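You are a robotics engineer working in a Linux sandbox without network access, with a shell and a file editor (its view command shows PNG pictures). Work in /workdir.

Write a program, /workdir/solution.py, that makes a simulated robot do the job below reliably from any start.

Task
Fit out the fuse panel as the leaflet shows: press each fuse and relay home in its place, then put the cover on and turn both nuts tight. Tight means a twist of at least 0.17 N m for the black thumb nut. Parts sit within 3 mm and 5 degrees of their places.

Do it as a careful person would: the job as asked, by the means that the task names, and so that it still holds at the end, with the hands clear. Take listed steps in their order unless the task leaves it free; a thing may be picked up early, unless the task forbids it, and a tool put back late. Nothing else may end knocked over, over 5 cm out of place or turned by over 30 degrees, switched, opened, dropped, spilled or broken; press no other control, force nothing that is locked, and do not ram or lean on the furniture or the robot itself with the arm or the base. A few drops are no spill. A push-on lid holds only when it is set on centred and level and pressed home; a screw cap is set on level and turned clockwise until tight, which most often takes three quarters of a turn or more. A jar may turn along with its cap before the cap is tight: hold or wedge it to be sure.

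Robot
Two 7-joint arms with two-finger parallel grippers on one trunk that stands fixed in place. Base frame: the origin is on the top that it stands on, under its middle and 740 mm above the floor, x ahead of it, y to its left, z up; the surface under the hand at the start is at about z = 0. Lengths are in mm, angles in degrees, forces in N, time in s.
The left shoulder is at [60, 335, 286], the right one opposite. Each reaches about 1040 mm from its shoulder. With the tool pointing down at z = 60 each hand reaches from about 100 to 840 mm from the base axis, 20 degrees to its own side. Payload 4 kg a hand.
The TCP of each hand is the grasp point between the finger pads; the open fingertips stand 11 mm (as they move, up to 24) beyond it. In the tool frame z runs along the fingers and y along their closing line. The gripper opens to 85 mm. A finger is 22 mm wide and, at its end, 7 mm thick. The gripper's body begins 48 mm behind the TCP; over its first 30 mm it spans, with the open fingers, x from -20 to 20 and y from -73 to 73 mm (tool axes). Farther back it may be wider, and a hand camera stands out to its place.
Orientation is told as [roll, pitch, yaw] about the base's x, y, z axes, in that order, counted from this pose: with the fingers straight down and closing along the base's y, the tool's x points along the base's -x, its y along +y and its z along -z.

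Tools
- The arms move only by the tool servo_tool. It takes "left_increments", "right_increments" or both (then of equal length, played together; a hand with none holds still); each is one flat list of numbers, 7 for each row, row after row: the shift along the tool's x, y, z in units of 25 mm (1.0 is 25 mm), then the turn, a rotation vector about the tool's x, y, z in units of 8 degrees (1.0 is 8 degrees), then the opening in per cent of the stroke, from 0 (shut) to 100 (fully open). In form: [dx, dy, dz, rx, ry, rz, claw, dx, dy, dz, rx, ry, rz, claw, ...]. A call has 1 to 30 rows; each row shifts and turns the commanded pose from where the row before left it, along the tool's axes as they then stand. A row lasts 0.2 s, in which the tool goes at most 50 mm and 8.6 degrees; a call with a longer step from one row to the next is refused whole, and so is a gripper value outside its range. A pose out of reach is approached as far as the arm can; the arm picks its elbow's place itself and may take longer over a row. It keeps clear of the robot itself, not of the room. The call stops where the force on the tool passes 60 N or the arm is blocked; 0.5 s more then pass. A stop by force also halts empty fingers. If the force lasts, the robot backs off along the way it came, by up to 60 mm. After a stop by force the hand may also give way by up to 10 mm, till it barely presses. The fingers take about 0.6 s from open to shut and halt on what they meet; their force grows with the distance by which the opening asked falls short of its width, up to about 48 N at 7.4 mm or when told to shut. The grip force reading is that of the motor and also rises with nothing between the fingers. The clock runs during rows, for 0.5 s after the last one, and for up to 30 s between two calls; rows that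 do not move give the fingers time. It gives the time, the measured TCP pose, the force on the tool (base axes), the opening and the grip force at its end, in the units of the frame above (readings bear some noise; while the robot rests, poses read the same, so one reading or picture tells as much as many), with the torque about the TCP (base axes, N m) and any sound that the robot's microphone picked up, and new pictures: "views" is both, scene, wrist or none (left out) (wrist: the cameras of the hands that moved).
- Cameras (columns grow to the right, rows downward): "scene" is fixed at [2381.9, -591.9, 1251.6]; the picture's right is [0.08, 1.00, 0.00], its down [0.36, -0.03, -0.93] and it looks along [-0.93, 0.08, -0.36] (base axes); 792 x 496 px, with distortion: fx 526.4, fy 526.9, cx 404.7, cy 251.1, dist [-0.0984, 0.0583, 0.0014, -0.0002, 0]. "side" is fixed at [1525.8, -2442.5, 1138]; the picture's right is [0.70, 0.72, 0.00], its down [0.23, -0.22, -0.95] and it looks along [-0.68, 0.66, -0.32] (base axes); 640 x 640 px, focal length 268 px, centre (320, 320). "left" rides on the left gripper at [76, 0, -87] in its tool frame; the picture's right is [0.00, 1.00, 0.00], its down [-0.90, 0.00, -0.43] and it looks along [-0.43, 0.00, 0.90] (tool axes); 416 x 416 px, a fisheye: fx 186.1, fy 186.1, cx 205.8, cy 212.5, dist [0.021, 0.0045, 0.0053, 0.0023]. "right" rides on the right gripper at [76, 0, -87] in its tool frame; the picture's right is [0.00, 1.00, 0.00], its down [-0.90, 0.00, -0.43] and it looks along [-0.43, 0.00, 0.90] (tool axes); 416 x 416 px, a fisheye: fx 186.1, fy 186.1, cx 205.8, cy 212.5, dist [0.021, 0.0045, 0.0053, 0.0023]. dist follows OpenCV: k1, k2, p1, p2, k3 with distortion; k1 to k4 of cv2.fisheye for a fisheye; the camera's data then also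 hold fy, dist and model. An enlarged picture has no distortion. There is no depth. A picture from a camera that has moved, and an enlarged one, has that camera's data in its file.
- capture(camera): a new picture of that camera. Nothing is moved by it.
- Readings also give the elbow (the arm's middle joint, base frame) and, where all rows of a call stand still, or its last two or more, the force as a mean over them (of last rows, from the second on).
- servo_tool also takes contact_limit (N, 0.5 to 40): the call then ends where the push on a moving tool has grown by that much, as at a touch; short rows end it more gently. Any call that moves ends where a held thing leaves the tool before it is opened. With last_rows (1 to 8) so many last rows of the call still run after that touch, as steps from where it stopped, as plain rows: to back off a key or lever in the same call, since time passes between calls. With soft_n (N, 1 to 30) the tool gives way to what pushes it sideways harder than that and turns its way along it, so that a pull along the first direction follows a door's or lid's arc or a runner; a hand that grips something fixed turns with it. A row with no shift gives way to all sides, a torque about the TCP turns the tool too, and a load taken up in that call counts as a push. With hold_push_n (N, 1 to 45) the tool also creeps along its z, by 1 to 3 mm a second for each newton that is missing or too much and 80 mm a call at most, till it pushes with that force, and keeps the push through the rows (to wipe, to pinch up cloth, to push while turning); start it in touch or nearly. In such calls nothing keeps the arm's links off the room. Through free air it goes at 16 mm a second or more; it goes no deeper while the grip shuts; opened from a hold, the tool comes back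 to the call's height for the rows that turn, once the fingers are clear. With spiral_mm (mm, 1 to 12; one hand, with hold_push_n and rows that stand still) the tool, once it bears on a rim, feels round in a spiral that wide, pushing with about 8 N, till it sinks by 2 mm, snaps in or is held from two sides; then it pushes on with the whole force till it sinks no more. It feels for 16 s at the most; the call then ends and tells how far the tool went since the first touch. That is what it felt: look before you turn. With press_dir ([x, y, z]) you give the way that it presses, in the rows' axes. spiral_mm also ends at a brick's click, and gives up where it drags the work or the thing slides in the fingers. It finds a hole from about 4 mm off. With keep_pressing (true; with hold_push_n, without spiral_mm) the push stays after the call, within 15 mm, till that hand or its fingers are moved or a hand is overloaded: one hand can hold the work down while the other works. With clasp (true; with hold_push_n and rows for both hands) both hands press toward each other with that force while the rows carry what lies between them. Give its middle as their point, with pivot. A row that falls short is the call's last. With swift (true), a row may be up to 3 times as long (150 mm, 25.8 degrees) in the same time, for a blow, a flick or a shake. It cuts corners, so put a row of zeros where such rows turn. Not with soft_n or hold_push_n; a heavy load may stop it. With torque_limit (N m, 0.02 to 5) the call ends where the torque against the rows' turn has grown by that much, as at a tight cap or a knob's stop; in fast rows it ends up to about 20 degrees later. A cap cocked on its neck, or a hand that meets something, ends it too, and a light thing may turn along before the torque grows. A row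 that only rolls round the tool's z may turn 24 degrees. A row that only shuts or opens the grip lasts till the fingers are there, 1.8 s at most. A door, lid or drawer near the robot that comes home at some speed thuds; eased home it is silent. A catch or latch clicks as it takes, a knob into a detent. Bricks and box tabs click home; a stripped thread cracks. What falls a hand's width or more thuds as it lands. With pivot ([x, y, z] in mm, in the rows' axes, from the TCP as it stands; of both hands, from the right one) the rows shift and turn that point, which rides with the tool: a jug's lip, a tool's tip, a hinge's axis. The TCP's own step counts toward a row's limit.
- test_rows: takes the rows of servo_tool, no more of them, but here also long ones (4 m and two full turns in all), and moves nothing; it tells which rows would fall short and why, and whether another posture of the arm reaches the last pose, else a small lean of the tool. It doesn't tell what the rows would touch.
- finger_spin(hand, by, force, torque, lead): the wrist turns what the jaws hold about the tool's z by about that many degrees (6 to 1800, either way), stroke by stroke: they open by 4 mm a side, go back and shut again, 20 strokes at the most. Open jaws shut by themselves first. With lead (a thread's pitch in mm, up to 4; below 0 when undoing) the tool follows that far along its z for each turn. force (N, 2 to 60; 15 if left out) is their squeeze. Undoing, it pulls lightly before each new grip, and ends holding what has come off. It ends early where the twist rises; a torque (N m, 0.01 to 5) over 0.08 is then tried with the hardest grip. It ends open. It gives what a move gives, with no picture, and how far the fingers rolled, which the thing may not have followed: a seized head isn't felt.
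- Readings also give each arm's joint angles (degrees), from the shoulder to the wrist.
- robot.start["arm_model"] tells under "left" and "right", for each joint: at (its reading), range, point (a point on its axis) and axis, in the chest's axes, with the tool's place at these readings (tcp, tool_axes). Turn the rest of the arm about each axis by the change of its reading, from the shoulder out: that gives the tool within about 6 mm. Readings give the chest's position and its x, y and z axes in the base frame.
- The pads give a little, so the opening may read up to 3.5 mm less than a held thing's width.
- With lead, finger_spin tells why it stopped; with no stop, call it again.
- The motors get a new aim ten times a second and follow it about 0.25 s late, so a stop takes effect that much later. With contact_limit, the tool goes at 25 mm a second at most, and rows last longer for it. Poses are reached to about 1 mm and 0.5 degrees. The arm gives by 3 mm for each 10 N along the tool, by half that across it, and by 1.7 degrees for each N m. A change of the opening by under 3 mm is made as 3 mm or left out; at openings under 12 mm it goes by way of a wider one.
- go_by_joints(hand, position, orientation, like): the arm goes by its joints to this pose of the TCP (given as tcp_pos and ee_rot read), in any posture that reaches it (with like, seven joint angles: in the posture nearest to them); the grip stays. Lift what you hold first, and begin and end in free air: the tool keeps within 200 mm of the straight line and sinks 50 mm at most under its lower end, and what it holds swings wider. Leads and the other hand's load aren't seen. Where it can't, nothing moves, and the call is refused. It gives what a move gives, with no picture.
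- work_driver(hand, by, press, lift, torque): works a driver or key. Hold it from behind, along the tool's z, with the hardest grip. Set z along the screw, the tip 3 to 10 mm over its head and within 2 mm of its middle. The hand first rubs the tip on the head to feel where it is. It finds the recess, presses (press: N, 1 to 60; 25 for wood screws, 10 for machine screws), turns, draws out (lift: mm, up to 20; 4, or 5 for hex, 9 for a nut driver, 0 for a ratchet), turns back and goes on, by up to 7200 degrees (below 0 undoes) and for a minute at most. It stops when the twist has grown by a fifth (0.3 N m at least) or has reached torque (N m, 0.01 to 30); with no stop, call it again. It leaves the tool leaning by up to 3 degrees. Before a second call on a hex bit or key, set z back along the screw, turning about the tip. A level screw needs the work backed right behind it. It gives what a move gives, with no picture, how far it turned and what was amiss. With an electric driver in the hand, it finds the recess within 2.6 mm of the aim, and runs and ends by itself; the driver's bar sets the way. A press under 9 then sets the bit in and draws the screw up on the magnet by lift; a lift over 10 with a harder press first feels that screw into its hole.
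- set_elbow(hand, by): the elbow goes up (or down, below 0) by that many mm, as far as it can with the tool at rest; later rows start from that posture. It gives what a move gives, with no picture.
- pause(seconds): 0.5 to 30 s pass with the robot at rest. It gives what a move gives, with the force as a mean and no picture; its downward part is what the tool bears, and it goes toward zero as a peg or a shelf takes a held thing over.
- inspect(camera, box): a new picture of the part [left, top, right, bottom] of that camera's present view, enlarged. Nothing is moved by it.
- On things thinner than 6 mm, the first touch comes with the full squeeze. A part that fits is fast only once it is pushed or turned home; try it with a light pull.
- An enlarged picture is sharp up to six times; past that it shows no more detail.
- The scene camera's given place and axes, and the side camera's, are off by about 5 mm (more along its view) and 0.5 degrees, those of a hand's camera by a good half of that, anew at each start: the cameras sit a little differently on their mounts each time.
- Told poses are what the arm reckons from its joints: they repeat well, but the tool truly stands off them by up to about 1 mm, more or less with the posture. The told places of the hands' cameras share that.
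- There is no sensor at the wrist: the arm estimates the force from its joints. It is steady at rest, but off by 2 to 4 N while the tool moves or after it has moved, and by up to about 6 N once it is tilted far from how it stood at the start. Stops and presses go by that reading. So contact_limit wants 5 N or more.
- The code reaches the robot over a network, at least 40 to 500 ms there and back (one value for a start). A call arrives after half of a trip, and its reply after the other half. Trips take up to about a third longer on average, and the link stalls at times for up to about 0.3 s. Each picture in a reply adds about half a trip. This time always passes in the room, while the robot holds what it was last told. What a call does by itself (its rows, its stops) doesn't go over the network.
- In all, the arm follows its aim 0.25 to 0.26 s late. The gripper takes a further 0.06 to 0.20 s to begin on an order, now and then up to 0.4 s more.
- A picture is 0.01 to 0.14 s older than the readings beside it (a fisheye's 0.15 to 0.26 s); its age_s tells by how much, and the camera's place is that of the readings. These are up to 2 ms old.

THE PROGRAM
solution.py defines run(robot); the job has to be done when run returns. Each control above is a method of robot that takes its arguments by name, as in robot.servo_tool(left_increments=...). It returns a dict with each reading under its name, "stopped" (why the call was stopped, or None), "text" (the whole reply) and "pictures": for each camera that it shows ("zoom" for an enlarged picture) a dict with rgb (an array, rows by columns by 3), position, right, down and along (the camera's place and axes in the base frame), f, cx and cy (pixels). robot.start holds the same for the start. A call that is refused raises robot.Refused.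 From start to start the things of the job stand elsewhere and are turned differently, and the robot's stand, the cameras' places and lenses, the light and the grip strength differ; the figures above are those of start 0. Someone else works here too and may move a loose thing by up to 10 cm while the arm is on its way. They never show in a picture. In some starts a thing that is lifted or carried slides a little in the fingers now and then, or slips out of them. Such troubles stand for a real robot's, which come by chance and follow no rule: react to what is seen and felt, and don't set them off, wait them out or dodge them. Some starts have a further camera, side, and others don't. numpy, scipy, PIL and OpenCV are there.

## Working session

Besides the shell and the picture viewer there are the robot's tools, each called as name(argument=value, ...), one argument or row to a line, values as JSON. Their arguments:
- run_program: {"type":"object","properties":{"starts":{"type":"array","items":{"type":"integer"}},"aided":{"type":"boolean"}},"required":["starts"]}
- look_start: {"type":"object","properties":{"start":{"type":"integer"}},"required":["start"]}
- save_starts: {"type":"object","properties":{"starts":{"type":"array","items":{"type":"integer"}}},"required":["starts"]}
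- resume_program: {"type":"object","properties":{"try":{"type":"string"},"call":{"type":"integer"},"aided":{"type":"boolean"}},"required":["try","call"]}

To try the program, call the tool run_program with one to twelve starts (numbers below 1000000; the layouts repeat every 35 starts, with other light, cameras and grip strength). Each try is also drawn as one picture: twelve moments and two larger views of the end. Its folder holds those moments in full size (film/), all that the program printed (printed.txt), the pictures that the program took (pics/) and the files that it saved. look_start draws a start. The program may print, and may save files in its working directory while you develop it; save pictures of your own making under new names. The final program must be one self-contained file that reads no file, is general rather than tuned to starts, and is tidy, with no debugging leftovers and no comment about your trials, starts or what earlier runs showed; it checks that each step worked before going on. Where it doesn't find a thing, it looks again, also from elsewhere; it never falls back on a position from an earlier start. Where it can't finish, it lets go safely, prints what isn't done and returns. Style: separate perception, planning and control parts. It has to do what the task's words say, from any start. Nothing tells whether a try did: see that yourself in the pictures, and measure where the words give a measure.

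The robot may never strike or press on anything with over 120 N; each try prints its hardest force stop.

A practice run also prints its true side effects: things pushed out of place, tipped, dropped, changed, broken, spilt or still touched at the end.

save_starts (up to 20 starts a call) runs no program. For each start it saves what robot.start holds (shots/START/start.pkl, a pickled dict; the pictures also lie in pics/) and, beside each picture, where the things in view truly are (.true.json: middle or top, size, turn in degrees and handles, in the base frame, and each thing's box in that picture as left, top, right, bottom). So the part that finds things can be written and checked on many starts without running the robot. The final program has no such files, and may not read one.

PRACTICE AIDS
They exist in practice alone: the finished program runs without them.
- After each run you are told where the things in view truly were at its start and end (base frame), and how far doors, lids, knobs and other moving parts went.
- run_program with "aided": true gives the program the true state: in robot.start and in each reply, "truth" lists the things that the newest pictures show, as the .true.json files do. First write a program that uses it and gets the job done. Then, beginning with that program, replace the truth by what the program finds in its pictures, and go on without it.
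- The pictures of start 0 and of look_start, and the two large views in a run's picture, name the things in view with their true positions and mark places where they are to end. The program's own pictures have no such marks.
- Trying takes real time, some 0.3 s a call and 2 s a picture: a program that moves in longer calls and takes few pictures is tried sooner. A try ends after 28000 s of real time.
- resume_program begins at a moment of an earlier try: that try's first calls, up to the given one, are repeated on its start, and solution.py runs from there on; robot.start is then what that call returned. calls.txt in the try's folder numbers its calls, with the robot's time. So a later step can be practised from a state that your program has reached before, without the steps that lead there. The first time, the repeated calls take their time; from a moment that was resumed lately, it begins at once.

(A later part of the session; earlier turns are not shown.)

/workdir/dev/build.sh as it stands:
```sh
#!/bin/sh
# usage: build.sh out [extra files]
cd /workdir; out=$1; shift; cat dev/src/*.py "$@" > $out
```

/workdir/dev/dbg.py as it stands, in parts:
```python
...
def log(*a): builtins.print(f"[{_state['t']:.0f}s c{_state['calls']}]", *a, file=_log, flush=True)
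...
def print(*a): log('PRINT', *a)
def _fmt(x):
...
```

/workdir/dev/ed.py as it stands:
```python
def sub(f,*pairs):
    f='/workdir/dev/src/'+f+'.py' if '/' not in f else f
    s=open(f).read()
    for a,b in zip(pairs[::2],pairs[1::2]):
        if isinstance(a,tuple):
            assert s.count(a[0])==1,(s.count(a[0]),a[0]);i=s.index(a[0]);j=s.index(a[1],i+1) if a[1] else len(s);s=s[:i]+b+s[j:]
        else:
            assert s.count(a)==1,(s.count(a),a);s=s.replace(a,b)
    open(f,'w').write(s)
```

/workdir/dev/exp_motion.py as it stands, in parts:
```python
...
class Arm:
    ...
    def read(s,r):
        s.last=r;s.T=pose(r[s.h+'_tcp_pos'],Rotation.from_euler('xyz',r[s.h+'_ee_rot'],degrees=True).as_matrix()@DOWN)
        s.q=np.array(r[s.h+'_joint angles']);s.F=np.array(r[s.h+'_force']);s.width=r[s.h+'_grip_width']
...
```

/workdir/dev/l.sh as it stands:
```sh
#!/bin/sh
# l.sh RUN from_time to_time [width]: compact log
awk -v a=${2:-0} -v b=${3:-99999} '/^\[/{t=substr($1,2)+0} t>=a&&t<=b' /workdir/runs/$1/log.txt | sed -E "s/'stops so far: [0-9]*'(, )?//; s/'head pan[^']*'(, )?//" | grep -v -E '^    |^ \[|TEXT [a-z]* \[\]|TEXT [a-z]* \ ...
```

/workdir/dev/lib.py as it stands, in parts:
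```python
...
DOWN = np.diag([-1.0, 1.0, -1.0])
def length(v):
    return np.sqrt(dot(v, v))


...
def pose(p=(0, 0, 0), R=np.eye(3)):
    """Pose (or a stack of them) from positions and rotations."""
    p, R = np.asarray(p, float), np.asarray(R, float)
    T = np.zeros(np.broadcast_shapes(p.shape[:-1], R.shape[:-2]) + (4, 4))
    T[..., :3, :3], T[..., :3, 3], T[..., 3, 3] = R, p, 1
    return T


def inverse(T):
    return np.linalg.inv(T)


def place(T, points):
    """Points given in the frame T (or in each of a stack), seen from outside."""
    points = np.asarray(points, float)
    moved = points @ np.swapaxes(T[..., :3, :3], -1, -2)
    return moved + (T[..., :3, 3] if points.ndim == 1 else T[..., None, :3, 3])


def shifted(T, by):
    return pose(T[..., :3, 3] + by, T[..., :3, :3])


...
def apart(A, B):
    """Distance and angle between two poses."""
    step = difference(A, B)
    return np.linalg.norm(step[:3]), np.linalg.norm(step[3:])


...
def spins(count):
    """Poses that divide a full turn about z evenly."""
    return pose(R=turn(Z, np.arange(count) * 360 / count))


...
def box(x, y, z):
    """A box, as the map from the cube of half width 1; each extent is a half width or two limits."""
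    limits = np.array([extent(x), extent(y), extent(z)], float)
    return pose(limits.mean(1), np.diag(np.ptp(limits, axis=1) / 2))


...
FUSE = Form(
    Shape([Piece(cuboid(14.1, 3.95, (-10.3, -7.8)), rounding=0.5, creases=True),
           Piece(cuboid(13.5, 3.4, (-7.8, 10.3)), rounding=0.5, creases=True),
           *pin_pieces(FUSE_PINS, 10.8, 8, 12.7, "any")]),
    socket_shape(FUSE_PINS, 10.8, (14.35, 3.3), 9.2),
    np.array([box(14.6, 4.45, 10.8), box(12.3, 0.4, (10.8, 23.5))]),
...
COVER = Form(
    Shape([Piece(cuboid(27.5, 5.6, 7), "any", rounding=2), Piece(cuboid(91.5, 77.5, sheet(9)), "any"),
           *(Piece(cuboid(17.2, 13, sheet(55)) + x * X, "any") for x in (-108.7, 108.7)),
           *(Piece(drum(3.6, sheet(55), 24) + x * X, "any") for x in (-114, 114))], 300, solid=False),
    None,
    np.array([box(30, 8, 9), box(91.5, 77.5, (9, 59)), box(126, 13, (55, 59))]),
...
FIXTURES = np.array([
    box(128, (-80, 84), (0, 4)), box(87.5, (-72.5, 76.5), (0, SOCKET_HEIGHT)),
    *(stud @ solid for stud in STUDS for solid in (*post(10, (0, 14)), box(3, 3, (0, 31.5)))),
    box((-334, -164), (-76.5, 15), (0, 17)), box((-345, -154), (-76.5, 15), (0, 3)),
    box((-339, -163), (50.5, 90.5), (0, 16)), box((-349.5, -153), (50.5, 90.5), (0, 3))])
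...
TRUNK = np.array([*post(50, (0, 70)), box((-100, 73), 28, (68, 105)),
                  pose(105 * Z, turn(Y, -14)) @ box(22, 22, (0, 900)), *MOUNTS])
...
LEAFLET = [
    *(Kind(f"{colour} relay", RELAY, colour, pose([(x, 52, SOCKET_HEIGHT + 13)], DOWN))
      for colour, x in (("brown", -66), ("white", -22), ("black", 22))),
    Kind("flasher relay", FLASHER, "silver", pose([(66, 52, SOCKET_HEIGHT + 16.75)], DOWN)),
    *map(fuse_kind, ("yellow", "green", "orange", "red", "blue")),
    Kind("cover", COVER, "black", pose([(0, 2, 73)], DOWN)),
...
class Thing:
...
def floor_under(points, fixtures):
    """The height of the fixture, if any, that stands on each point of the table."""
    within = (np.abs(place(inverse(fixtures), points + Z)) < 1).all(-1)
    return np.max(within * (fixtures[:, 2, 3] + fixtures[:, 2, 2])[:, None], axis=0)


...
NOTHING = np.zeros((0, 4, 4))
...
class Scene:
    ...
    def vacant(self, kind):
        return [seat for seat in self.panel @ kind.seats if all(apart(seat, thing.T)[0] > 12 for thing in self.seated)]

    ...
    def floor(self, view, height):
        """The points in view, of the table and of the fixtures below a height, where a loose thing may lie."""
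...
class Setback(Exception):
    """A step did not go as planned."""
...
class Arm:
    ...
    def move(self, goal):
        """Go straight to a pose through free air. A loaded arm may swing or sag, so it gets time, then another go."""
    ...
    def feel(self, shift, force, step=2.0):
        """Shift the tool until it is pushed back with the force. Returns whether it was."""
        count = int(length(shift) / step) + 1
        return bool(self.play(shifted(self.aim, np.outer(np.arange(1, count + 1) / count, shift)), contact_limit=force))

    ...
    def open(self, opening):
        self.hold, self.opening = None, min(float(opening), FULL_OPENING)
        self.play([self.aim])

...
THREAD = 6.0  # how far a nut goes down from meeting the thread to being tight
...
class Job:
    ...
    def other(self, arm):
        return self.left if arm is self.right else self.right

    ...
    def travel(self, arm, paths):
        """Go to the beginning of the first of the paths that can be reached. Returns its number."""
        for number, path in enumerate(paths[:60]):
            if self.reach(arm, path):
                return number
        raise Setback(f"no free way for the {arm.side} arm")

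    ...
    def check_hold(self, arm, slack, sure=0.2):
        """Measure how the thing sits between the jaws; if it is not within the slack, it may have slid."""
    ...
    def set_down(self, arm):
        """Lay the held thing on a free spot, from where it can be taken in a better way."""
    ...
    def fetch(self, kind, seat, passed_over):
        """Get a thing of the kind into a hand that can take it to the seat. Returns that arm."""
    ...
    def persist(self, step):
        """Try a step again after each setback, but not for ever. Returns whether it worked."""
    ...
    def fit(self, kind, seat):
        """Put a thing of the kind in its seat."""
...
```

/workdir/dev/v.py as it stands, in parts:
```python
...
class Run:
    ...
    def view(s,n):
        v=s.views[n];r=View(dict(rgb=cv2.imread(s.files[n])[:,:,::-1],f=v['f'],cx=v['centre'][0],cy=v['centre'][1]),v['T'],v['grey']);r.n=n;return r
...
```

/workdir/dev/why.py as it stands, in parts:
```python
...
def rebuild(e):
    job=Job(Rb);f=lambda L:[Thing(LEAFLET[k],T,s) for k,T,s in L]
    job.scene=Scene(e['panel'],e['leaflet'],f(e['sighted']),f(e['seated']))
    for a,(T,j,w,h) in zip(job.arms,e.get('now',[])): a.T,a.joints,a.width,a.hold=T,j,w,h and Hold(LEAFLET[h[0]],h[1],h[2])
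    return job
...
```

View /workdir/runs/049_start163/film.png

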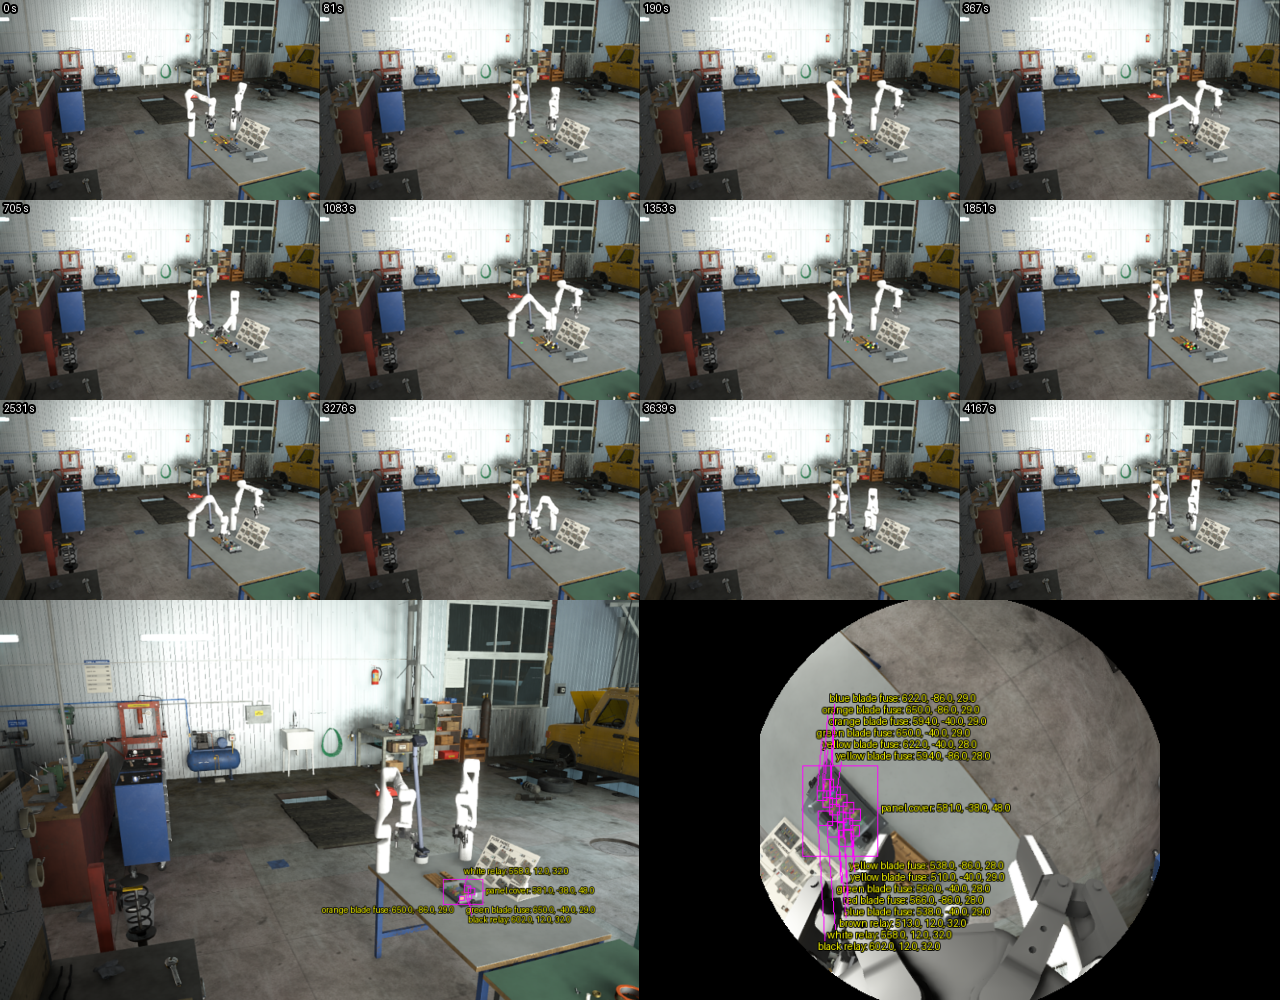

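```bash
cd /workdir; dev/l.sh 049_start163 2502 2940 190 | grep -v "settle" | sed -E "s/TEXT right \['fingers rolled: 56.0', 'strokes: 1', 'stopped: it turned.*/ok/" | cut -c1-190 | head -60
```

```text
[2502s c1286] ==== FIT thumb nut [694.3 -39. 28.5] real 3184 [-6. 14. 3. 86. -1. 80 -116.] [48. 43. 11. 81. -9. 57. -64.]
[2521s c1299] locate v 246 0.62 [587. -171.] <thumb nut [586.7 -170.6 10.4] up[0 0 -1.] s=0.78>
[2521s c1299] PICK <thumb nut [586.7 -170.6 10.4] up[0 0 -1.] s=0.78> [694.3 -39. 28.5]
[2532s c1304] refine v 249 [0.08 -0.4 0 0 0 0 ] 0.73
[2535s c1306] feel [0 0 -16.8] 8 -> False R [586.7 -171.1 24.6] F [1.1 -0.5 0.1] w 37.4
[2536s c1307] shut hold[0.1 0 14.2]z[0 0 1.]w23.5 12.9 36.5 -> None R [586.7 -170.9 25.6] F [0.9 -0.2 0.7] w 23.8
[2538s c1308] feel [0 0 30.] 25 5 -> False R [586.9 -171. 55.5] F [0.2 0.1 -0.5] w 23.8
[2540s c1309] feel [0 0 30.] 25 5 -> False R [586.1 -171.2 85.5] F [1. -0.9 -1.5] w 23.8
[2540s c1309] PUT_NUT R [694.3 -39. 28.5]
[2547s c1313] refine v 250 [0.65 -0.37 0 0 0 0 ] 0.94
[2547s c1314] refine v 251 [0.5 0.12 1.27 -0.01 0.33 0 ] 0.82
[2552s c1319] feel [0 0 -19.] 6 -> True R [694.1 -39. 54. ] F [-0.4 1. -0.4] w 23.0
[2560s c1320] TEXT right ['the right tool went since the first touch: [0.8, 0.1, -0.3]', 'stopped in row 3 (right hand): it sank and bears again, or is held from two sides; the commanded pos
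[2560s c1320] feel_round 3 8 -> None R [694.7 -38.8 48.8] F [-0.7 -1.9 1.3] w 22.0
[2561s c1322] refine v 252 [-0.52 0.12 -1.62 0.03 1.28 0.01] 0.74
[2562s c1323] TIGHTEN R thumb nut [695. -39.3 28.5]
[2570s c1325] TEXT right ['fingers rolled: 56.0', 'strokes: 1']
[2578s c1327] TEXT right ['fingers rolled: 56.0', 'strokes: 1']
[2587s c1329] TEXT right ['fingers rolled: 56.0', 'strokes: 1']
[2596s c1332] TEXT right ['fingers rolled: 56.0', 'strokes: 1']
[2605s c1334] TEXT right ['fingers rolled: 56.0', 'strokes: 1']
[2613s c1336] TEXT right ['fingers rolled: 56.0', 'strokes: 1']
[2621s c1338] TEXT right ['fingers rolled: 56.0', 'strokes: 1']
[2625s c1341] refine v 253 [-0.04 0.02 0.72 0.04 -0.12 0 ] 0.76
[2631s c1342] TEXT right ['fingers rolled: 56.0', 'strokes: 1']
[2640s c1344] TEXT right ['fingers rolled: 56.0', 'strokes: 1']
[2648s c1346] TEXT right ['fingers rolled: 56.0', 'strokes: 1']
[2656s c1348] TEXT right ['fingers rolled: 56.0', 'strokes: 1']
[2665s c1350] TEXT right ['fingers rolled: 56.0', 'strokes: 1']
[2673s c1352] TEXT right ['fingers rolled: 56.0', 'strokes: 1']
[2682s c1355] TEXT right ['fingers rolled: 56.0', 'strokes: 1']
[2691s c1357] TEXT right ['fingers rolled: 56.0', 'strokes: 1']
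[2694s c1360] refine v 254 [-0.03 0.03 -0.53 0.05 -0.11 0 ] 0.79
[2701s c1361] TEXT right ['fingers rolled: 56.0', 'strokes: 1']
[2709s c1363] TEXT right ['fingers rolled: 56.0', 'strokes: 1']
[2718s c1366] TEXT right ['fingers rolled: 56.0', 'strokes: 1']
[2727s c1368] TEXT right ['fingers rolled: 56.0', 'strokes: 1']
[2736s c1370] TEXT right ['fingers rolled: 56.0', 'strokes: 1']
[2744s c1372] TEXT right ['fingers rolled: 56.0', 'strokes: 1']
[2753s c1374] TEXT right ['fingers rolled: 56.0', 'strokes: 1']
[2761s c1376] TEXT right ['fingers rolled: 56.0', 'strokes: 1']
[2764s c1379] refine v 255 [-0.05 0.05 0.98 0.03 -0.08 0 ] 0.74
[2771s c1380] TEXT right ['fingers rolled: 56.0', 'strokes: 1']
[2779s c1382] TEXT right ['fingers rolled: 56.0', 'strokes: 1']
[2784s c1385] TEXT right ['fingers rolled: 0.0', 'strokes: 0', 'stopped: the grip shut on nothing']
[2784s c1385] PRINT Setback: the thumb nut has come off its stud.
[2784s c1385] RECOVER
[2788s c1387] feel [-0.1 -0.3 60 ] 30 5 -> False R [696.3 -39.1 118.7] F [0 0.1 -0.9] w 6.1
[2788s c1387] LOOK_ROUND [695.8 -38.5 58.4]
[2806s c1403] locate v 260 0.41 [574. -53.] <thumb nut [576.2 -37.7 51.2] up[-0.11 -0.99 0.09] s=0.30>
[2806s c1403] LOOK_ROUND [574.4 -53.1 36. ]
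[2831s c1421] locate v 267 0.40 [516. -5.] <thumb nut [521.1 4.2 39.1] up[0 1. 0.] s=0.13>
[2831s c1421] LOOK_ROUND [516.2 -4.6 36.1]
[2852s c1438] locate v 274 0.41 [607. -42.] <thumb nut [587.9 -35.3 56.3] up[0.88 0 0.47] s=0.32>
[2852s c1438] LOOK_ROUND [607.2 -42.2 36. ]
[2857s c1444] SURVEY
[2922s c1509] locate v 323 0.42 [496. -110.] <thumb nut [479.6 -87.3 52.8] up[0.08 -0.94 0.32] s=0.53>
[2922s c1509] PICK <thumb nut [479.6 -87.3 52.8] up[0.08 -0.94 0.32] s=0.53> [694.3 -39. 28.5]
[2936s c1513] refine v 326 [3.39 -0.3 0.01 0 0 0 ] 0.12
[2936s c1513] PRINT Setback: the thumb nut is no longer where it was.
```

```bash
cd /workdir; awk '/^\[/{t=substr($1,2)+0} t>=2690&&t<=2790' runs/049_start163/log.txt | grep -E "settle|refine" | sed -E 's/ +/ /g' | cut -c1-150; sed -n 1380,1387p runs/049_start163/calls.txt; cd dev; python v.py 049_start163 252-256,323-326 0.55 5
```

```text
[2693s c1358] settle [695. -39.3 55.3] [ 0. 0. 24.] -> None R [695.3 -39.2 55.1] F [ 1.1 -1.6 1.7] w 29.9
[2694s c1360] refine v 254 [-0.03 0.03 -0.53 0.05 -0.11 -0. ] 0.79
[2703s c1362] settle [695. -39.3 54.7] [ 0. 0. 24.] -> None R [695.2 -39.2 54.6] F [ 0.2 -0.7 -1.6] w 30.2
[2712s c1365] settle [695. -39.3 54.5] [ 0. 0. 24.] -> None R [695.2 -40.2 54.8] F [-0.7 -1.4 0.5] w 29.9
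[2721s c1367] settle [695. -39.3 54.3] [ 0. 0. 24.] -> None R [695.7 -39.1 54.8] F [ 0.9 0.9 -0.1] w 29.9
[2729s c1369] settle [695. -39.3 54.2] [ 0. 0. 24.] -> None R [694.9 -40. 54.4] F [0.7 0.4 0.3] w 29.9
[2738s c1371] settle [695. -39.3 54. ] [ 0. 0. 24.] -> None R [695.5 -39.4 55. ] F [ 0.2 1. -0.1] w 30.2
[2746s c1373] settle [695. -39.3 53.9] [ 0. 0. 24.] -> None R [694.6 -38.7 54.1] F [-0.1 -1.4 1. ] w 29.9
[2755s c1375] settle [695. -39.3 53.7] [ 0. 0. 24.] -> None R [694.9 -39. 53.7] F [-0.7 -0.8 -0.1] w 29.9
[2763s c1377] settle [695. -39.3 53.6] [ 0. 0. 24.] -> None R [695. -40.1 53.1] F [-0.4 -0.6 -0.6] w 29.9
[2764s c1379] refine v 255 [-0.05 0.05 0.98 0.03 -0.08 0. ] 0.74
[2773s c1381] settle [695. -39.3 54.4] [ 0. 0. 24.] -> None R [695. -39.8 55.3] F [0.4 0.5 0.7] w 30.2
[2782s c1384] settle [695. -39.3 54.2] [ 0. 0. 24.] -> None R [694.6 -39.9 53.5] F [ 1.4 -0.7 2.1] w 29.9
1380 2770.8 s finger_spin
1381 2772.8 s servo_tool
1382 2779.1 s finger_spin
1383 2781.1 s servo_tool
1384 2781.8 s servo_tool
1385 2783.6 s finger_spin
1386 2784.6 s servo_tool
1387 2787.7 s servo_tool
```

View /workdir/tmp/a.png

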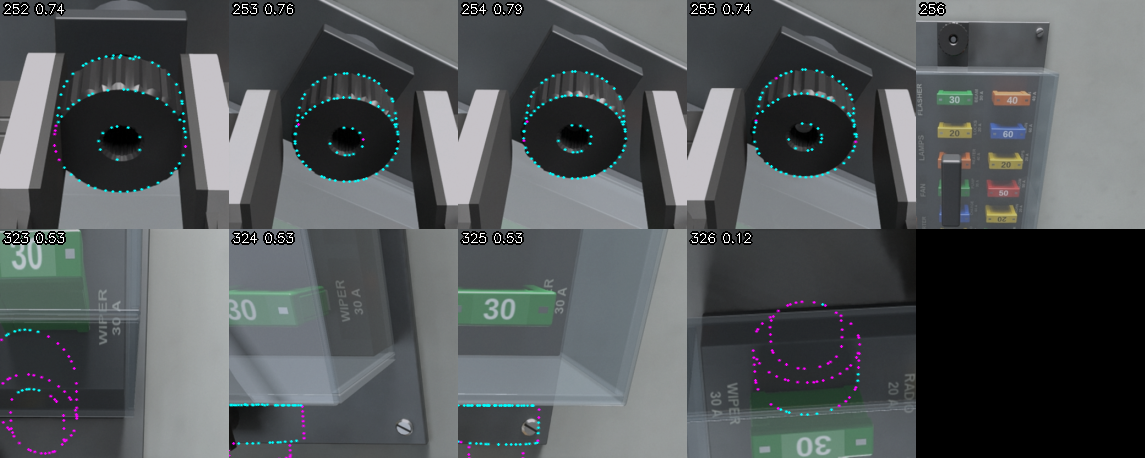

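```bash
cd /workdir; dev/l.sh 049_start171 715 800 170 | grep -v settle | head -24; cd dev; python why.py 049_start171 0; cd ..; dev/l.sh 049_start156 2000 2060 170 | grep -v settle | tail -8
```

```text
[738s c328] locate v 104 0.44 [311. 133.] <flasher relay [311. 134.3 14.8] up[-0.95 0.3 0.01] s=0.63>
[738s c328] PICK <flasher relay [311. 134.3 14.8] up[-0.95 0.3 0.01] s=0.63> [646.5 12. 40.8]
[748s c332] refine v 107 [-0.34 -0.36 0 0 0 -0.1 ] 0.66
[752s c334] feel [0.9 0.4 -23.5] 8 -> False L [309.8 133.8 33.6] F [1.6 -1.5 -0.4] w 43.9
[754s c335] shut hold[-0.2 0 18.8]z[1. 0 -0.01]w30.0 16.5 43.0 -> None L [310 133.6 34. ] F [1.8 -1.4 0 ] w 29.6
[757s c336] feel [0 0 30.] 25 5 -> False L [310.4 133.5 64.4] F [1.7 -0.8 -1. ] w 29.6
[759s c337] feel [0 0 30.] 25 5 -> False L [310.6 133.6 93.7] F [1.1 -0.9 -0.4] w 29.6
[759s c337] HAND_OVER L [646.5 12. 40.8]
[767s c341] refine v 108 [-0.03 -0.08 0.73 -0.98 0.62 0.11] 0.48
[767s c341] refine v 108 [-0.36 -0.08 1.36 -0.92 0.73 0.12] 0.49
[776s c344] feel [0 18.6 -18.2] 9 -> False R [419.6 -185.8 103.8] F [-0.5 -1. 0 ] w 45.6
[778s c345] shut hold[0.6 0 20.8]z[0.01 0 1. ]w30 26.5 31.5 -> None R [419.8 -185.2 104.1] F [-1.4 -2. 1.9] w 29.9
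[782s c349] refine v 109 [1.15 1.22 0.64 -0.16 -0.56 -0.49] 0.69
[791s c352] PLUG_IN R [646.5 12. 40.8]
[791s c352] PRINT Setback: no free way for the right arm.
[791s c352] RECOVER
[791s c352] SET_DOWN R
no free way for the right arm 0 goals; now [ 419.8 -185.2  104.1] [-16.6  38.8  -6.1 121.4 -58.7  49.8  62.6] ok nobs 91
[2045s c1023] refine v 208 [0.15 0.18 0 0 0 0.01] 0.31
[2049s c1025] feel [0 0 -18.] 8 -> False R [680.8 -321.7 68.4] F [1.4 0.2 1. ] w 74.5
[2050s c1026] shut hold[0.3 0 9.8]z[0 0 1.]w60 33.0 73.0 -> None R [681.5 -321.5 69.9] F [2.4 1.2 5.1] w 60.0
[2053s c1027] TEXT right ['stopped in row 7 (right hand): the held thing left the tool; the commanded pose is now the measured one']
[2053s c1027] PRINT Setback: the cover slipped from the right hand.
[2053s c1027] RECOVER
[2058s c1029] feel [-0.2 0 60 ] 30 5 -> False R [681.5 -321.3 158.6] F [1.3 0.6 0.1] w 44.5
[2058s c1029] LOOK_ROUND [681.6 -321.3 98.7]
```

```bash
cd /workdir; cat > tmp/e.py <<'E'
from ed import sub
sub('f_job', '''        height, firm = THREAD, 0
        if apart(arm.T, grip)[0] > 20:
''','''        height, firm, returning = THREAD, 0, apart(arm.T, grip)[0] > 20
        if returning:
''','''                self.pending = None
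                raise Setback("the thumb nut has come off its stud")
''','''                if returning and not stroke:
                    self.pending = None
                raise Setback("the jaws found no thumb nut on the stud")
''')
sub('d_plan','''        """Forget the sightings that are outdated and add new ones, but none of what is in a seat."""
''','''        """Forget the sightings that are outdated and add new ones, but none in a seat or under the cover."""
''','''            return all(length((thing.T - T)[:3, 3] * (1, 1, 0.6)) > 13
                       for T in (*studs, *(other.T for other in self.seated)))
''','''            covered = np.any(np.abs(place(inverse(self.hood()), thing.T[None, :3, 3])).max(-1) < 1)
            return not covered and all(length((thing.T - T)[:3, 3] * (1, 1, 0.6)) > 13
                                       for T in (*studs, *(other.T for other in self.seated)))
''','''    def renew(self''','''    def hood(self):
        """A box round the space under the cover, once that is on."""
        return np.vstack([NOTHING, *(thing.T @ HOOD for thing in self.seated if thing.kind.form is COVER)])

    def renew(self''',
'''        """The points in view, of the table and of the fixtures below a height, where a loose thing may lie."""''',
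'''        """The points in view, of the table and of what stands on it up to a height, where a loose thing may lie."""''',
'np.vstack([self.panel @ FIXTURES, TRUNK]))','np.vstack([self.panel @ FIXTURES, self.hood(), TRUNK]))')
sub('b_models','PLUGS = FUSE','HOOD = np.array([box(91.5, 77.5, (9, 73))])  # from the top of the seated cover down to the table\nPLUGS = FUSE')
sub('f_job','tiles, 300 * Z, 30, self','tiles, 300 * Z, PERCH, self','30 if self.surveys else 10','PERCH if self.surveys else 10',
'ATTEMPTS = 6\n','PERCH = 66.0  # how high the tops are on which a fallen thing may come to lie\nATTEMPTS = 6\n')
E
dev/py tmp/e.py; dev/build.sh dev/lib.py; cat > tmp/x.py <<'E'


def _run(robot):
    job = Job(robot)
    job.persist(job.prepare)
    kind = LEAFLET[-2]; job.fit(kind, job.scene.vacant(kind)[0])
    kind = LEAFLET[-1]
    for n, at in enumerate([(-50, 40, 74), (112, -40, 14)]):
        seat = job.scene.vacant(kind)[n]
        def mess():
            arm = job.fetch(kind, seat, [])
            T = job.scene.panel @ pose(at) @ spins(2) @ pose(R=DOWN) @ pose(-arm.hold.T[2, 3] * Z)
            job.travel(arm, [[shifted(t, 60 * Z), t] for t in T])
            arm.feel(-45 * Z, 8, 4); arm.open(32); arm.move(shifted(arm.T, 50 * Z))
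        job.persist(mess)
        log('==== MESSED'); job.upsets = 1
        def right():
            for thing in job.scene.sighted:
                if length(thing.T[:2, 3] - place(job.scene.panel, at)[:2]) < 20: log('   SIGHTED', _fmt(thing), [round(t.score, 2) for t in job.scene.sighted if t.kind is kind][:5]); thing.score += 1
            job.scene.renew(lambda o: False)
            arm = job.fetch(kind, seat, [])
            log('==== RIGHTED'); job.check_hold(arm, [1.5, 0.3, 1.5, 0.5, 1, 0.5]); job.set_down(arm)
        job.persist(right)
E
dev/build.sh solution.py dev/dbg.py tmp/x.py; cat > tmp/t44.py <<'E'
from why import *
r=Run('049_start163');job=rebuild([e for e in r.events if e['tag']=='state'][-1])
job.scene.renew(lambda o:True,[Thing(LEAFLET[-1],pose(p)) for p in [(560,-80,50),(560,-80,74),(300,0,10)]]);print([t.T[:3,3] for t in job.scene.sighted])
print(np.unique(job.scene.floor(r.view(256),66)[:,2]))
job.scene.seated=[];job.scene.renew(lambda o:True,[Thing(LEAFLET[-1],pose(p)) for p in [(560,-80,50),(300,0,10)]]);print(len(job.scene.sighted))
E
dev/py tmp/t44.py
```

```text
[array([560., -80.,  74.]), array([300.,   0.,  10.])]
[ 0.   4.  14.  24.  31.5]
2
```

```bash
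cd /workdir; sed -i 's/(fixtures\[:, 2, 3\] + fixtures\[:, 2, 2\])/(fixtures[:, 2, 3] + bulk(fixtures)[:, 2])/' dev/src/c_see.py; dev/build.sh dev/lib.py; dev/build.sh solution.py dev/dbg.py tmp/x.py; dev/py tmp/t44.py
```

```text
[array([560., -80.,  74.]), array([300.,   0.,  10.])]
[ 0.   4.  14.  31.5 64. ]
2
```

run_program(
  starts=[163,170],
)

```text
start 163: the program ran to its end; ended at 623 s after 336 calls; force stops 0; side effects: none; picture: runs/050_start163/film.png
truly, at the start (base frame, mm): panel cover middle [891.0, 93.0, 34.0], turned -95.0 degrees; yellow blade fuse middle [349.0, -4.0, 4.0], turned -10.0 degrees; yellow blade fuse middle [473.0, -44.0, 21.0], turned -58.0 degrees; yellow blade fuse middle [144.0, 7.0, 4.0], turned 137.0 degrees; yellow blade fuse middle [303.0, -250.0, 4.0], turned 3.0 degrees; green blade fuse middle [333.0, -308.0, 4.0], turned 155.0 degrees; green blade fuse middle [250.0, 134.0, 4.0], turned -65.0 degrees; green blade fuse middle [164.0, -69.0, 4.0], turned 1.0 degrees; orange blade fuse middle [444.0, -143.0, 4.0], turned 10.0 degrees; orange blade fuse middle [563.0, -230.0, 4.0], turned 58.0 degrees; red blade fuse middle [447.0, -3.0, 8.0], turned -180.0 degrees; blue blade fuse middle [494.0, 113.0, 4.0], turned 80.0 degrees; blue blade fuse middle [754.0, -166.0, 4.0], turned -62.0 degrees; brown relay middle [374.0, 103.0, 14.0], turned -89.0 degrees; white relay middle [259.0, 239.0, 14.0], turned 29.0 degrees; black relay middle [430.0, 147.0, 14.0], turned 87.0 degrees
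truly, at the end (base frame, mm): panel cover middle [893.0, 93.0, 34.0], turned -95.0 degrees; yellow blade fuse middle [349.0, -4.0, 4.0], turned -10.0 degrees; yellow blade fuse middle [473.0, -44.0, 21.0], turned -58.0 degrees; yellow blade fuse middle [144.0, 7.0, 4.0], turned 137.0 degrees; yellow blade fuse middle [303.0, -250.0, 4.0], turned 3.0 degrees; green blade fuse middle [333.0, -308.0, 4.0], turned 155.0 degrees; green blade fuse middle [250.0, 134.0, 4.0], turned -65.0 degrees; green blade fuse middle [164.0, -69.0, 4.0], turned 1.0 degrees; orange blade fuse middle [444.0, -143.0, 4.0], turned 10.0 degrees; orange blade fuse middle [563.0, -230.0, 4.0], turned 58.0 degrees; red blade fuse middle [447.0, -3.0, 8.0], turned -180.0 degrees; blue blade fuse middle [494.0, 113.0, 4.0], turned 80.0 degrees; blue blade fuse middle [754.0, -166.0, 4.0], turned -62.0 degrees; brown relay middle [374.0, 103.0, 14.0], turned -89.0 degrees; white relay middle [259.0, 239.0, 14.0], turned 29.0 degrees; black relay middle [430.0, 147.0, 14.0], turned 87.0 degrees

start 170: the program ran to its end; ended at 788 s after 435 calls; force stops 0; side effects: none; picture: runs/050_start170/film.png
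truly, at the start (base frame, mm): panel cover middle [898.0, 100.0, 34.0], turned 78.0 degrees; yellow blade fuse middle [165.0, 64.0, 4.0], turned -149.0 degrees; yellow blade fuse middle [463.0, 34.0, 8.0], turned 144.0 degrees; yellow blade fuse middle [310.0, 133.0, 4.0], turned -132.0 degrees; yellow blade fuse middle [558.0, -171.0, 4.0], turned -43.0 degrees; green blade fuse middle [349.0, -259.0, 4.0], turned -41.0 degrees; green blade fuse middle [217.0, 2.0, 5.0], turned -123.0 degrees; green blade fuse middle [392.0, 132.0, 4.0], turned -110.0 degrees; orange blade fuse middle [300.0, 73.0, 4.0], turned 89.0 degrees; orange blade fuse middle [518.0, 121.0, 4.0], turned 63.0 degrees; red blade fuse middle [550.0, 66.0, 4.0], turned -92.0 degrees; blue blade fuse middle [458.0, 109.0, 4.0], turned -132.0 degrees; blue blade fuse middle [166.0, -224.0, 4.0], turned 38.0 degrees; brown relay middle [156.0, -17.0, 14.0], turned -106.0 degrees; white relay middle [436.0, -84.0, 16.0], turned -180.0 degrees; black relay middle [157.0, -84.0, 14.0], turned -125.0 degrees
truly, at the end (base frame, mm): panel cover middle [580.0, -37.0, 48.0], turned 180.0 degrees; yellow blade fuse middle [165.0, 64.0, 4.0], turned -149.0 degrees; yellow blade fuse middle [463.0, 34.0, 8.0], turned 144.0 degrees; yellow blade fuse middle [310.0, 133.0, 4.0], turned -132.0 degrees; yellow blade fuse middle [558.0, -171.0, 4.0], turned -43.0 degrees; green blade fuse middle [349.0, -259.0, 4.0], turned -41.0 degrees; green blade fuse middle [217.0, 2.0, 5.0], turned -123.0 degrees; green blade fuse middle [392.0, 132.0, 4.0], turned -110.0 degrees; orange blade fuse middle [300.0, 73.0, 4.0], turned 89.0 degrees; orange blade fuse middle [518.0, 121.0, 4.0], turned 63.0 degrees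; red blade fuse middle [550.0, 66.0, 4.0], turned -92.0 degrees; blue blade fuse middle [458.0, 109.0, 4.0], turned -132.0 degrees; blue blade fuse middle [166.0, -224.0, 4.0], turned 38.0 degrees; brown relay middle [156.0, -17.0, 14.0], turned -106.0 degrees; white relay middle [436.0, -84.0, 16.0], turned -180.0 degrees; black relay middle [157.0, -84.0, 14.0], turned -125.0 degrees
```

```bash
cd /workdir; for s in 163 170; do echo == $s; dev/l.sh 050_start$s 300 2999 130 | sed -n '/MESSED/,$p' | grep -E "locate|====|PRINT|shut|SIGHT|SURVEY|DRAG" | sed -E 's/12.9.*-> None//; s/ F \[.*\]//; s/thumb nut//' | head -24; done
```

```text
== 163
[359s c202] ==== MESSED
[368s c212] SIGHTED < [533.2 13.5 33.8] up[0.01 -0.01 -1. ] s=0.57> [np.float64(0.8), np.float64(0.57), np.float64(0.45),
[368s c212] SIGHTED < [516.7 -6.9 35.6] up[0 1. 0.01] s=0.34> [np.float64(0.8), np.float64(1.57), np.float64(0.45), np.fl
[388s c221] locate v 96 1.26 [533. 14.] < [532. 15. 35.9] up[-0.24 0.81 -0.54] s=0.77>
[412s c228] shut hold[-0.2 0 16.8]z[-0.84 0 0.54]w23.5  L [532.5 14.7 53.6] w 22.0
[449s c246] locate v 100 1.07 [517. -7.] < [498.2 -14.2 24.6] up[0.9 0.26 -0.34] s=0.40>
[480s c263] locate v 108 0.80 [440 -281.] < [438.8 -283.8 10.4] up[0 0 -1.] s=0.80>
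[495s c270] shut hold[0.2 0 14.5]z[0 0 1.]w23.5  R [439.1 -283.8 25.1] w 23.8
[499s c272] ==== RIGHTED
[518s c288] locate v 113 0.80 [440 -280.] < [440.3 -280 10 ] up[0 0 -1.] s=0.80>
[543s c296] shut hold[-0.1 0 14.8]z[0 0 1.]w23.5  R [440 -280 24.8] w 23.0
[567s c302] ==== MESSED
[578s c312] SIGHTED < [693.7 -87.4 14.5] up[0 0 -1.] s=0.87> [np.float64(0.87), np.float64(0.77), np.float64(0.5), np.flo
[578s c312] SIGHTED < [674.4 -81.1 15.9] up[-0.01 1. -0.06] s=0.28> [np.float64(1.87), np.float64(0.77), np.float64(0.5),
[599s c321] locate v 122 1.49 [694. -87.] < [694.3 -87.2 14.1] up[0 0 -1.] s=0.77>
[610s c328] shut hold[0 0 14.5]z[0 0 1.]w23.5  R [693.9 -87.4 28.7] w 24.1
[613s c330] ==== RIGHTED
== 170
[380s c195] ==== MESSED
[394s c206] SIGHTED < [529.6 2.3 74. ] up[0.01 0 -1. ] s=0.89> [np.float64(0.89), np.float64(0.81), np.float64(0.55), np.
[409s c215] locate v 87 1.51 [530 2.] < [529.4 2.1 74.8] up[0 0 -1.] s=0.79>
[422s c222] shut hold[0.2 0 14.2]z[0 0 1.]w23.5  L [529.5 2.2 89.2] w 23.1
[426s c224] ==== RIGHTED
[454s c243] locate v 92 0.80 [480 -161.] < [480.6 -161.5 9.6] up[0 0 -1.] s=0.76>
[469s c250] shut hold[0.1 0 17.3]z[0 0 1.]w23.5  R [480.4 -161.4 27.6] w 24.0
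[473s c252] PRINT Setback: no free way for the right arm.
[500s c272] locate v 100 0.80 [481. -160.] < [479.7 -161. 9.4] up[0 0 -1.] s=0.75>
[514s c279] shut hold[-0.1 0 17.3]z[0 0 1.]w23.5  R [479.8 -161.2 26.8] w 23.6
[518s c281] PRINT Setback: no free way for the right arm.
[546s c301] locate v 108 0.80 [480 -160.] < [480.7 -159.7 10.3] up[0 0 -1.] s=0.79>
[568s c308] shut hold[0.5 0 14.4]z[0 0 1.]w23.5  R [480.3 -159.5 25.8] w 24.0
[572s c310] PRINT Setback: no free way for the right arm.
[620s c333] locate v 116 0.80 [480 -160.] < [481.4 -160 10.2] up[0 0 -1.] s=0.75>
[633s c340] shut hold[0.3 0 14.7]z[0 0 1.]w23.5  R [480.9 -160.2 25.1] w 22.4
[637s c342] PRINT Setback: no free way for the right arm.
[664s c362] locate v 124 0.80 [481. -160.] < [480.7 -160.5 10.1] up[0 0 -1.] s=0.78>
[676s c369] shut hold[0.5 0 15.5]z[0 0 1.]w23.5  R [481. -160 25.6] w 23.6
[681s c371] PRINT Setback: no free way for the right arm.
[709s c391] locate v 132 0.80 [480 -160.] < [480.6 -161.2 9.8] up[0 0 -1.] s=0.76>
[721s c398] shut hold[-0.2 0 14.9]z[0 0 1.]w23.5  R [480.5 -160.8 24.7] w 22.4
[725s c400] PRINT Setback: no free way for the right arm.
[725s c400] ==== MESSED
```

```bash
cd /workdir; dev/l.sh 050_start163 190 345 150 | grep -v settle | head -30
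```

```text
[194s c111] ==== FIT cover [580.5 -39.1 73. ] real 247 [13. 57. 3. 31. -3. 92. -11.] [-6. 14. 2. 86. -1. 80 -26.]
[194s c111] MAKE_ROOM ..
[194s c111] LOOK_ROUND [580.5 -41.1 0 ]
[230s c128] locate v 69 0.39 [893. 91.] <cover [891.4 91.3 58.7] up[-0.01 0.01 -1. ] s=0.66>
[230s c128] PICK <cover [891.4 91.3 58.7] up[-0.01 0.01 -1. ] s=0.66> [580.5 -39.1 73. ]
[235s c132] refine v 72 [0.41 0.03 0 0 0 0.04] 0.33
[239s c136] feel [9.1 -0.7 -15.9] 8 -> False L [885.3 91.8 68.7] F [-0.6 -0.1 1.9] w 74.5
[241s c137] shut hold[0.7 0 11.9]z[-0.5 0 0.86]w60 33.0 73.0 -> None L [886.7 91.8 72.4] F [-0.1 1.2 4.8] w 60.1
[243s c138] feel [0 0 30.] 25 5 -> False L [885.6 91.8 97.6] F [-0.4 -0.8 -1.4] w 60.1
[245s c139] feel [0 0 30.] 25 5 -> False L [885.3 91.5 128. ] F [-0.2 -0.4 -2. ] w 60.1
[245s c139] SET_DOWN L
[245s c139] PRINT Setback: no free way for the left arm.
[245s c139] RECOVER
[245s c139] SET_DOWN L
[245s c139] PRINT Setback: no free way for the left arm.
[245s c139] RECOVER
[245s c139] SET_DOWN L
[245s c139] PRINT Setback: no free way for the left arm.
[245s c139] RECOVER
[250s c140] feel [0 0 -128.] 8 -> True L [886.6 91.9 72.6] F [0.4 0.5 0.3] w 60.1
[254s c142] feel [-29.7 2.4 52.1] 30 5 -> False L [856.5 94.5 123.8] F [0.5 0 -0.4] w 66.2
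[254s c142] LOOK_ROUND [885.3 91.5 128. ]
[278s c159] locate v 78 0.31 [894. 92.] <cover [892.9 90.8 58.9] up[0 0 -1.] s=0.68>
[278s c159] PICK <cover [892.9 90.8 58.9] up[0 0 -1.] s=0.68> [580.5 -39.1 73. ]
[289s c163] refine v 81 [0.25 0.25 0 0 0 0.06] 0.34
[294s c166] feel [9.1 -0.9 -15.9] 8 -> False L [887. 91.6 69.4] F [-0.8 -0.1 0.7] w 74.5
[296s c167] shut hold[0.1 0 12.2]z[-0.5 0 0.87]w60 33.0 73.0 -> None L [887.8 91.2 72.1] F [-0.3 -1.2 5.5] w 60.1
[298s c168] feel [0 0 30.] 25 5 -> False L [886.7 91.4 99.8] F [-0.8 -1.5 -1.3] w 60.1
[300s c169] feel [0 0 30.] 25 5 -> False L [886.7 91.6 128.8] F [-0.1 0.8 -3.4] w 60.1
[300s c169] SET_DOWN L
```

```bash
cd /workdir; dev/build.sh tmp/final.py; wc tmp/final.py; awk 'length>120{print FILENAME": "FNR}' tmp/final.py; python - <<'E'
import ast,re
s=open('/workdir/tmp/final.py').read();t=ast.parse(s)
names=set()
for n in ast.walk(t):
    if isinstance(n,(ast.FunctionDef,ast.ClassDef)):names.add(n.name)
    if isinstance(n,ast.Name) and isinstance(n.ctx,ast.Store):names.add(n.id)
    if isinstance(n,ast.Attribute) and isinstance(n.ctx,ast.Store):names.add(n.attr)
    if isinstance(n,ast.alias):names.add(n.asname or n.name)
print('unused',[n for n in names if len(re.findall(r'\b'+re.escape(n)+r'\b',s))<2])
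for f in ast.walk(t):
    if isinstance(f,ast.FunctionDef):
        used={n.id for n in ast.walk(f) if isinstance(n,ast.Name) and isinstance(n.ctx,ast.Load)}
        st={n.id for n in ast.walk(f) if isinstance(n,ast.Name) and isinstance(n.ctx,ast.Store)}|{a.arg for a in f.args.args}
        if st-used-{'self','_'}:print(f.name,st-used-{'self','_'})
E
grep -n -i -E "start [0-9]|trial|earlier run|debug|truth|open\(\"|pickle" tmp/final.py | head; grep -n -B3 "^# =====" tmp/final.py | grep -v "# =" | head -40; sed -n 1,141p dev/src/b_models.py
```

```text
 1955 11766 95855 tmp/final.py
unused ['run']
aspect {'found'}
636:    trials = np.random.default_rng(0).normal(size=(count, 6)) * slack * np.linspace(0, 1.5, count)[:, None]
638:    poses, oddness = align(shape, starts, views, slack, np.geomspace(2, 0.3, 9), axes, trials)
18-from scipy.spatial import ConvexHull
19-from scipy.spatial.transform import Rotation
20-
22-# Geometry
--
169-    return least
170-
171-
173-# Models: what the things of the job look like and where they belong
--
442-        return self.T @ self.kind.form.boxes
443-
444-
446-# Perception: pictures, and poses fitted to their edges and colours
--
778-    return None
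779-
780-
782-# Planning: reach, clearance, viewpoints and grasps
--
1193-    return seats[np.argsort(0.3 * np.arange(len(seats)) - room)[:np.sum(room > 0.5)]]
1194-
1195-
1197-# Control: one arm with its camera
--
1405-        return View(picture, camera_pose(picture) @ self.mount, self.grey)
1406-
1407-
1409-# Control: the steps of the job
# ======================================================================================
# Models: what the things of the job look like and where they belong
# ======================================================================================


def cuboid(x, y, z):
    return grid(extent(x), extent(y), extent(z))


def drum(radius, z, sides=36):
    ring = radius * turn(Z, np.arange(sides) * 360 / sides) @ X
    return np.vstack([ring + level * Z for level in extent(z)])


def blade(at, yaw, width, reach):
    """Corners of a flat contact with a tapered tip."""
    corners = np.vstack([cuboid(width / 2, 0.4, (0, reach - 1.8)), cuboid(width / 2 - 1.2, 0.2, [reach])])
    return place(pose(at, turn(Z, yaw)), corners)


def sheet(z):
    return z - 0.02, z + 0.02


@dataclass
class Piece:
    """The convex hull of some corners, grown by a rounding. No colour means the thing's own."""
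    corners: np.ndarray
    colour: str = None
    rounding: float = 0.0
    creases: bool = False

    @cached_property
    def hull(self):
        return ConvexHull(self.corners)

    @cached_property
    def edges(self):
        """Points along the edges, with the edge's direction and the normals on either side."""
        normals, rows = self.hull.equations[:, :3], []
        for i, neighbours in enumerate(self.hull.neighbors):
            for j in neighbours:
                if i < j and normals[i] @ normals[j] < 0.9999:
                    a, b = self.corners[np.intersect1d(*self.hull.simplices[[i, j]])]
                    n = round(length(b - a) / 0.7)
                    rows += [(a + (b - a) * (k + 0.5) / n, unit(b - a), *normals[[i, j]]) for k in range(n)]
        return np.swapaxes(rows, 0, 1)

    @cached_property
    def skin(self):
        """Points spread over the faces, with their normals."""
        random = np.random.default_rng(0)
        triangles = self.corners[self.hull.simplices]
        area = length(np.cross(triangles[:, 1] - triangles[:, 0], triangles[:, 2] - triangles[:, 0]))
        chosen = random.choice(len(area), int(12 * area.sum() ** 0.3), p=area / area.sum())
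        points = np.einsum("nk,nki->ni", random.dirichlet([1, 1, 1], len(chosen)), triangles[chosen])
        return points, self.hull.equations[chosen, :3]

    def outline(self, eye, margin=0.0):
        """Points and directions of the edges that show from the eye."""
        points, tangents, left, right = self.edges
        sees_left, sees_right = dot(left, eye - points) > 0, dot(right, eye - points) > 0
        rim = sees_left != sees_right
        crease = sees_left & sees_right & (dot(left, right) < 0.6) & self.creases
        outward = unit(np.cross(tangents, eye - points))
        outward *= np.sign(dot(outward, left + right))[:, None]
        points = points + (self.rounding + margin) * np.where(rim[:, None], outward, unit(left + right))
        return np.c_[points, tangents][rim | crease]

    def hides(self, points, eye):
        planes = np.unique(self.hull.equations.round(5), axis=0)
        outside = points @ planes[:, :3].T + planes[:, 3] - self.rounding
        slope = unit(eye - points) @ planes[:, :3].T + 1e-9
        crossing = -outside / slope
        return np.where(slope < 0, crossing, 0.1).max(1) < np.where(slope > 0, crossing, np.inf).min(1)


class Shape:
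    """Pieces, with a sample of the edges and faces that show from each of many directions."""

    def __init__(self, pieces, samples=80, directions=500, solid=True):
        self.pieces, self.samples, self.solid = pieces, samples, solid
        heights = np.linspace(-1, 1, directions)
        round_about = turn(Z, 137.508 * np.arange(len(heights))) @ X
        self.directions = round_about * np.sqrt(1 - heights**2)[:, None] + np.outer(heights, Z)
        self.corners = np.vstack([piece.corners for piece in pieces])
        self.pins = [piece for piece in pieces if piece.colour == "brass"]
        self.colours = list(dict.fromkeys(piece.colour for piece in pieces)) + ["not brass"] * bool(self.pins)

    @cached_property
    def aspects(self):
        return [np.array(table, np.float32) for table in zip(*map(self.aspect, 170 * self.directions))]

    def aspect(self, eye):
        edges, faces = [], [(0, 0, 0, -1)]
        for piece in self.pieces:
            points, normals = piece.skin
            points = points[(dot(normals, eye - points) > 0) & (piece.colour != "any")]
            colour = np.full(len(points), self.colours.index(piece.colour))
            for found, rows in ((edges, piece.outline(eye)), (faces, np.c_[points, colour])):
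                for other in self.pieces:
                    if other is not piece and self.solid:
                        rows = rows[~other.hides(rows[:, :3], eye)]
                found += list(rows)
        for pin in self.pins:
            beside = pin.outline(eye, margin=1.2)[:, :3]
            for other in self.pins:
                beside = beside[~other.hides(2 * beside - eye, eye)]
            faces += [(*point, len(self.colours) - 1) for point in beside]
        edges, faces = np.array(edges), np.array(faces)
        apparent = np.cumsum(length(np.cross(edges[:, 3:], eye - edges[:, :3])))
        return (edges[np.searchsorted(apparent, np.linspace(0, apparent[-1], self.samples))],
                faces[np.linspace(0, len(faces) - 1, self.samples).astype(int)])

    def seen_from(self, eye, poses):
        """For each pose: edge rows (point, direction) and face rows (point, colour number)."""
        toward = np.einsum("ni,nij->nj", eye - poses[:, :3, 3], poses[:, :3, :3])
        nearest = np.argmax(toward @ self.directions.T, axis=1)
        return [table[nearest] for table in self.aspects]


@dataclass(eq=False)
class Pinch:
    """A way to hold a thing: the jaws close along the frame's y, and must cover a share of the contacts."""
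    frame: np.ndarray
    width: float
    contacts: np.ndarray
    share: float


def pinches_round(frames, width, x, z, share):
    contacts = grid(np.linspace(*extent(x), 7), [0], np.linspace(*extent(z), 9))
    return [Pinch(frame, width, contacts, share) for frame in frames]


def pinch_endwise(body, pins, tips, share=0.7):
    frame = pose(pins / 2 * Z, turn(X, 90))
    return Pinch(frame, body + pins, np.c_[tips, np.zeros(len(tips))] @ frame[:3, :3], share)


@dataclass(eq=False)
```

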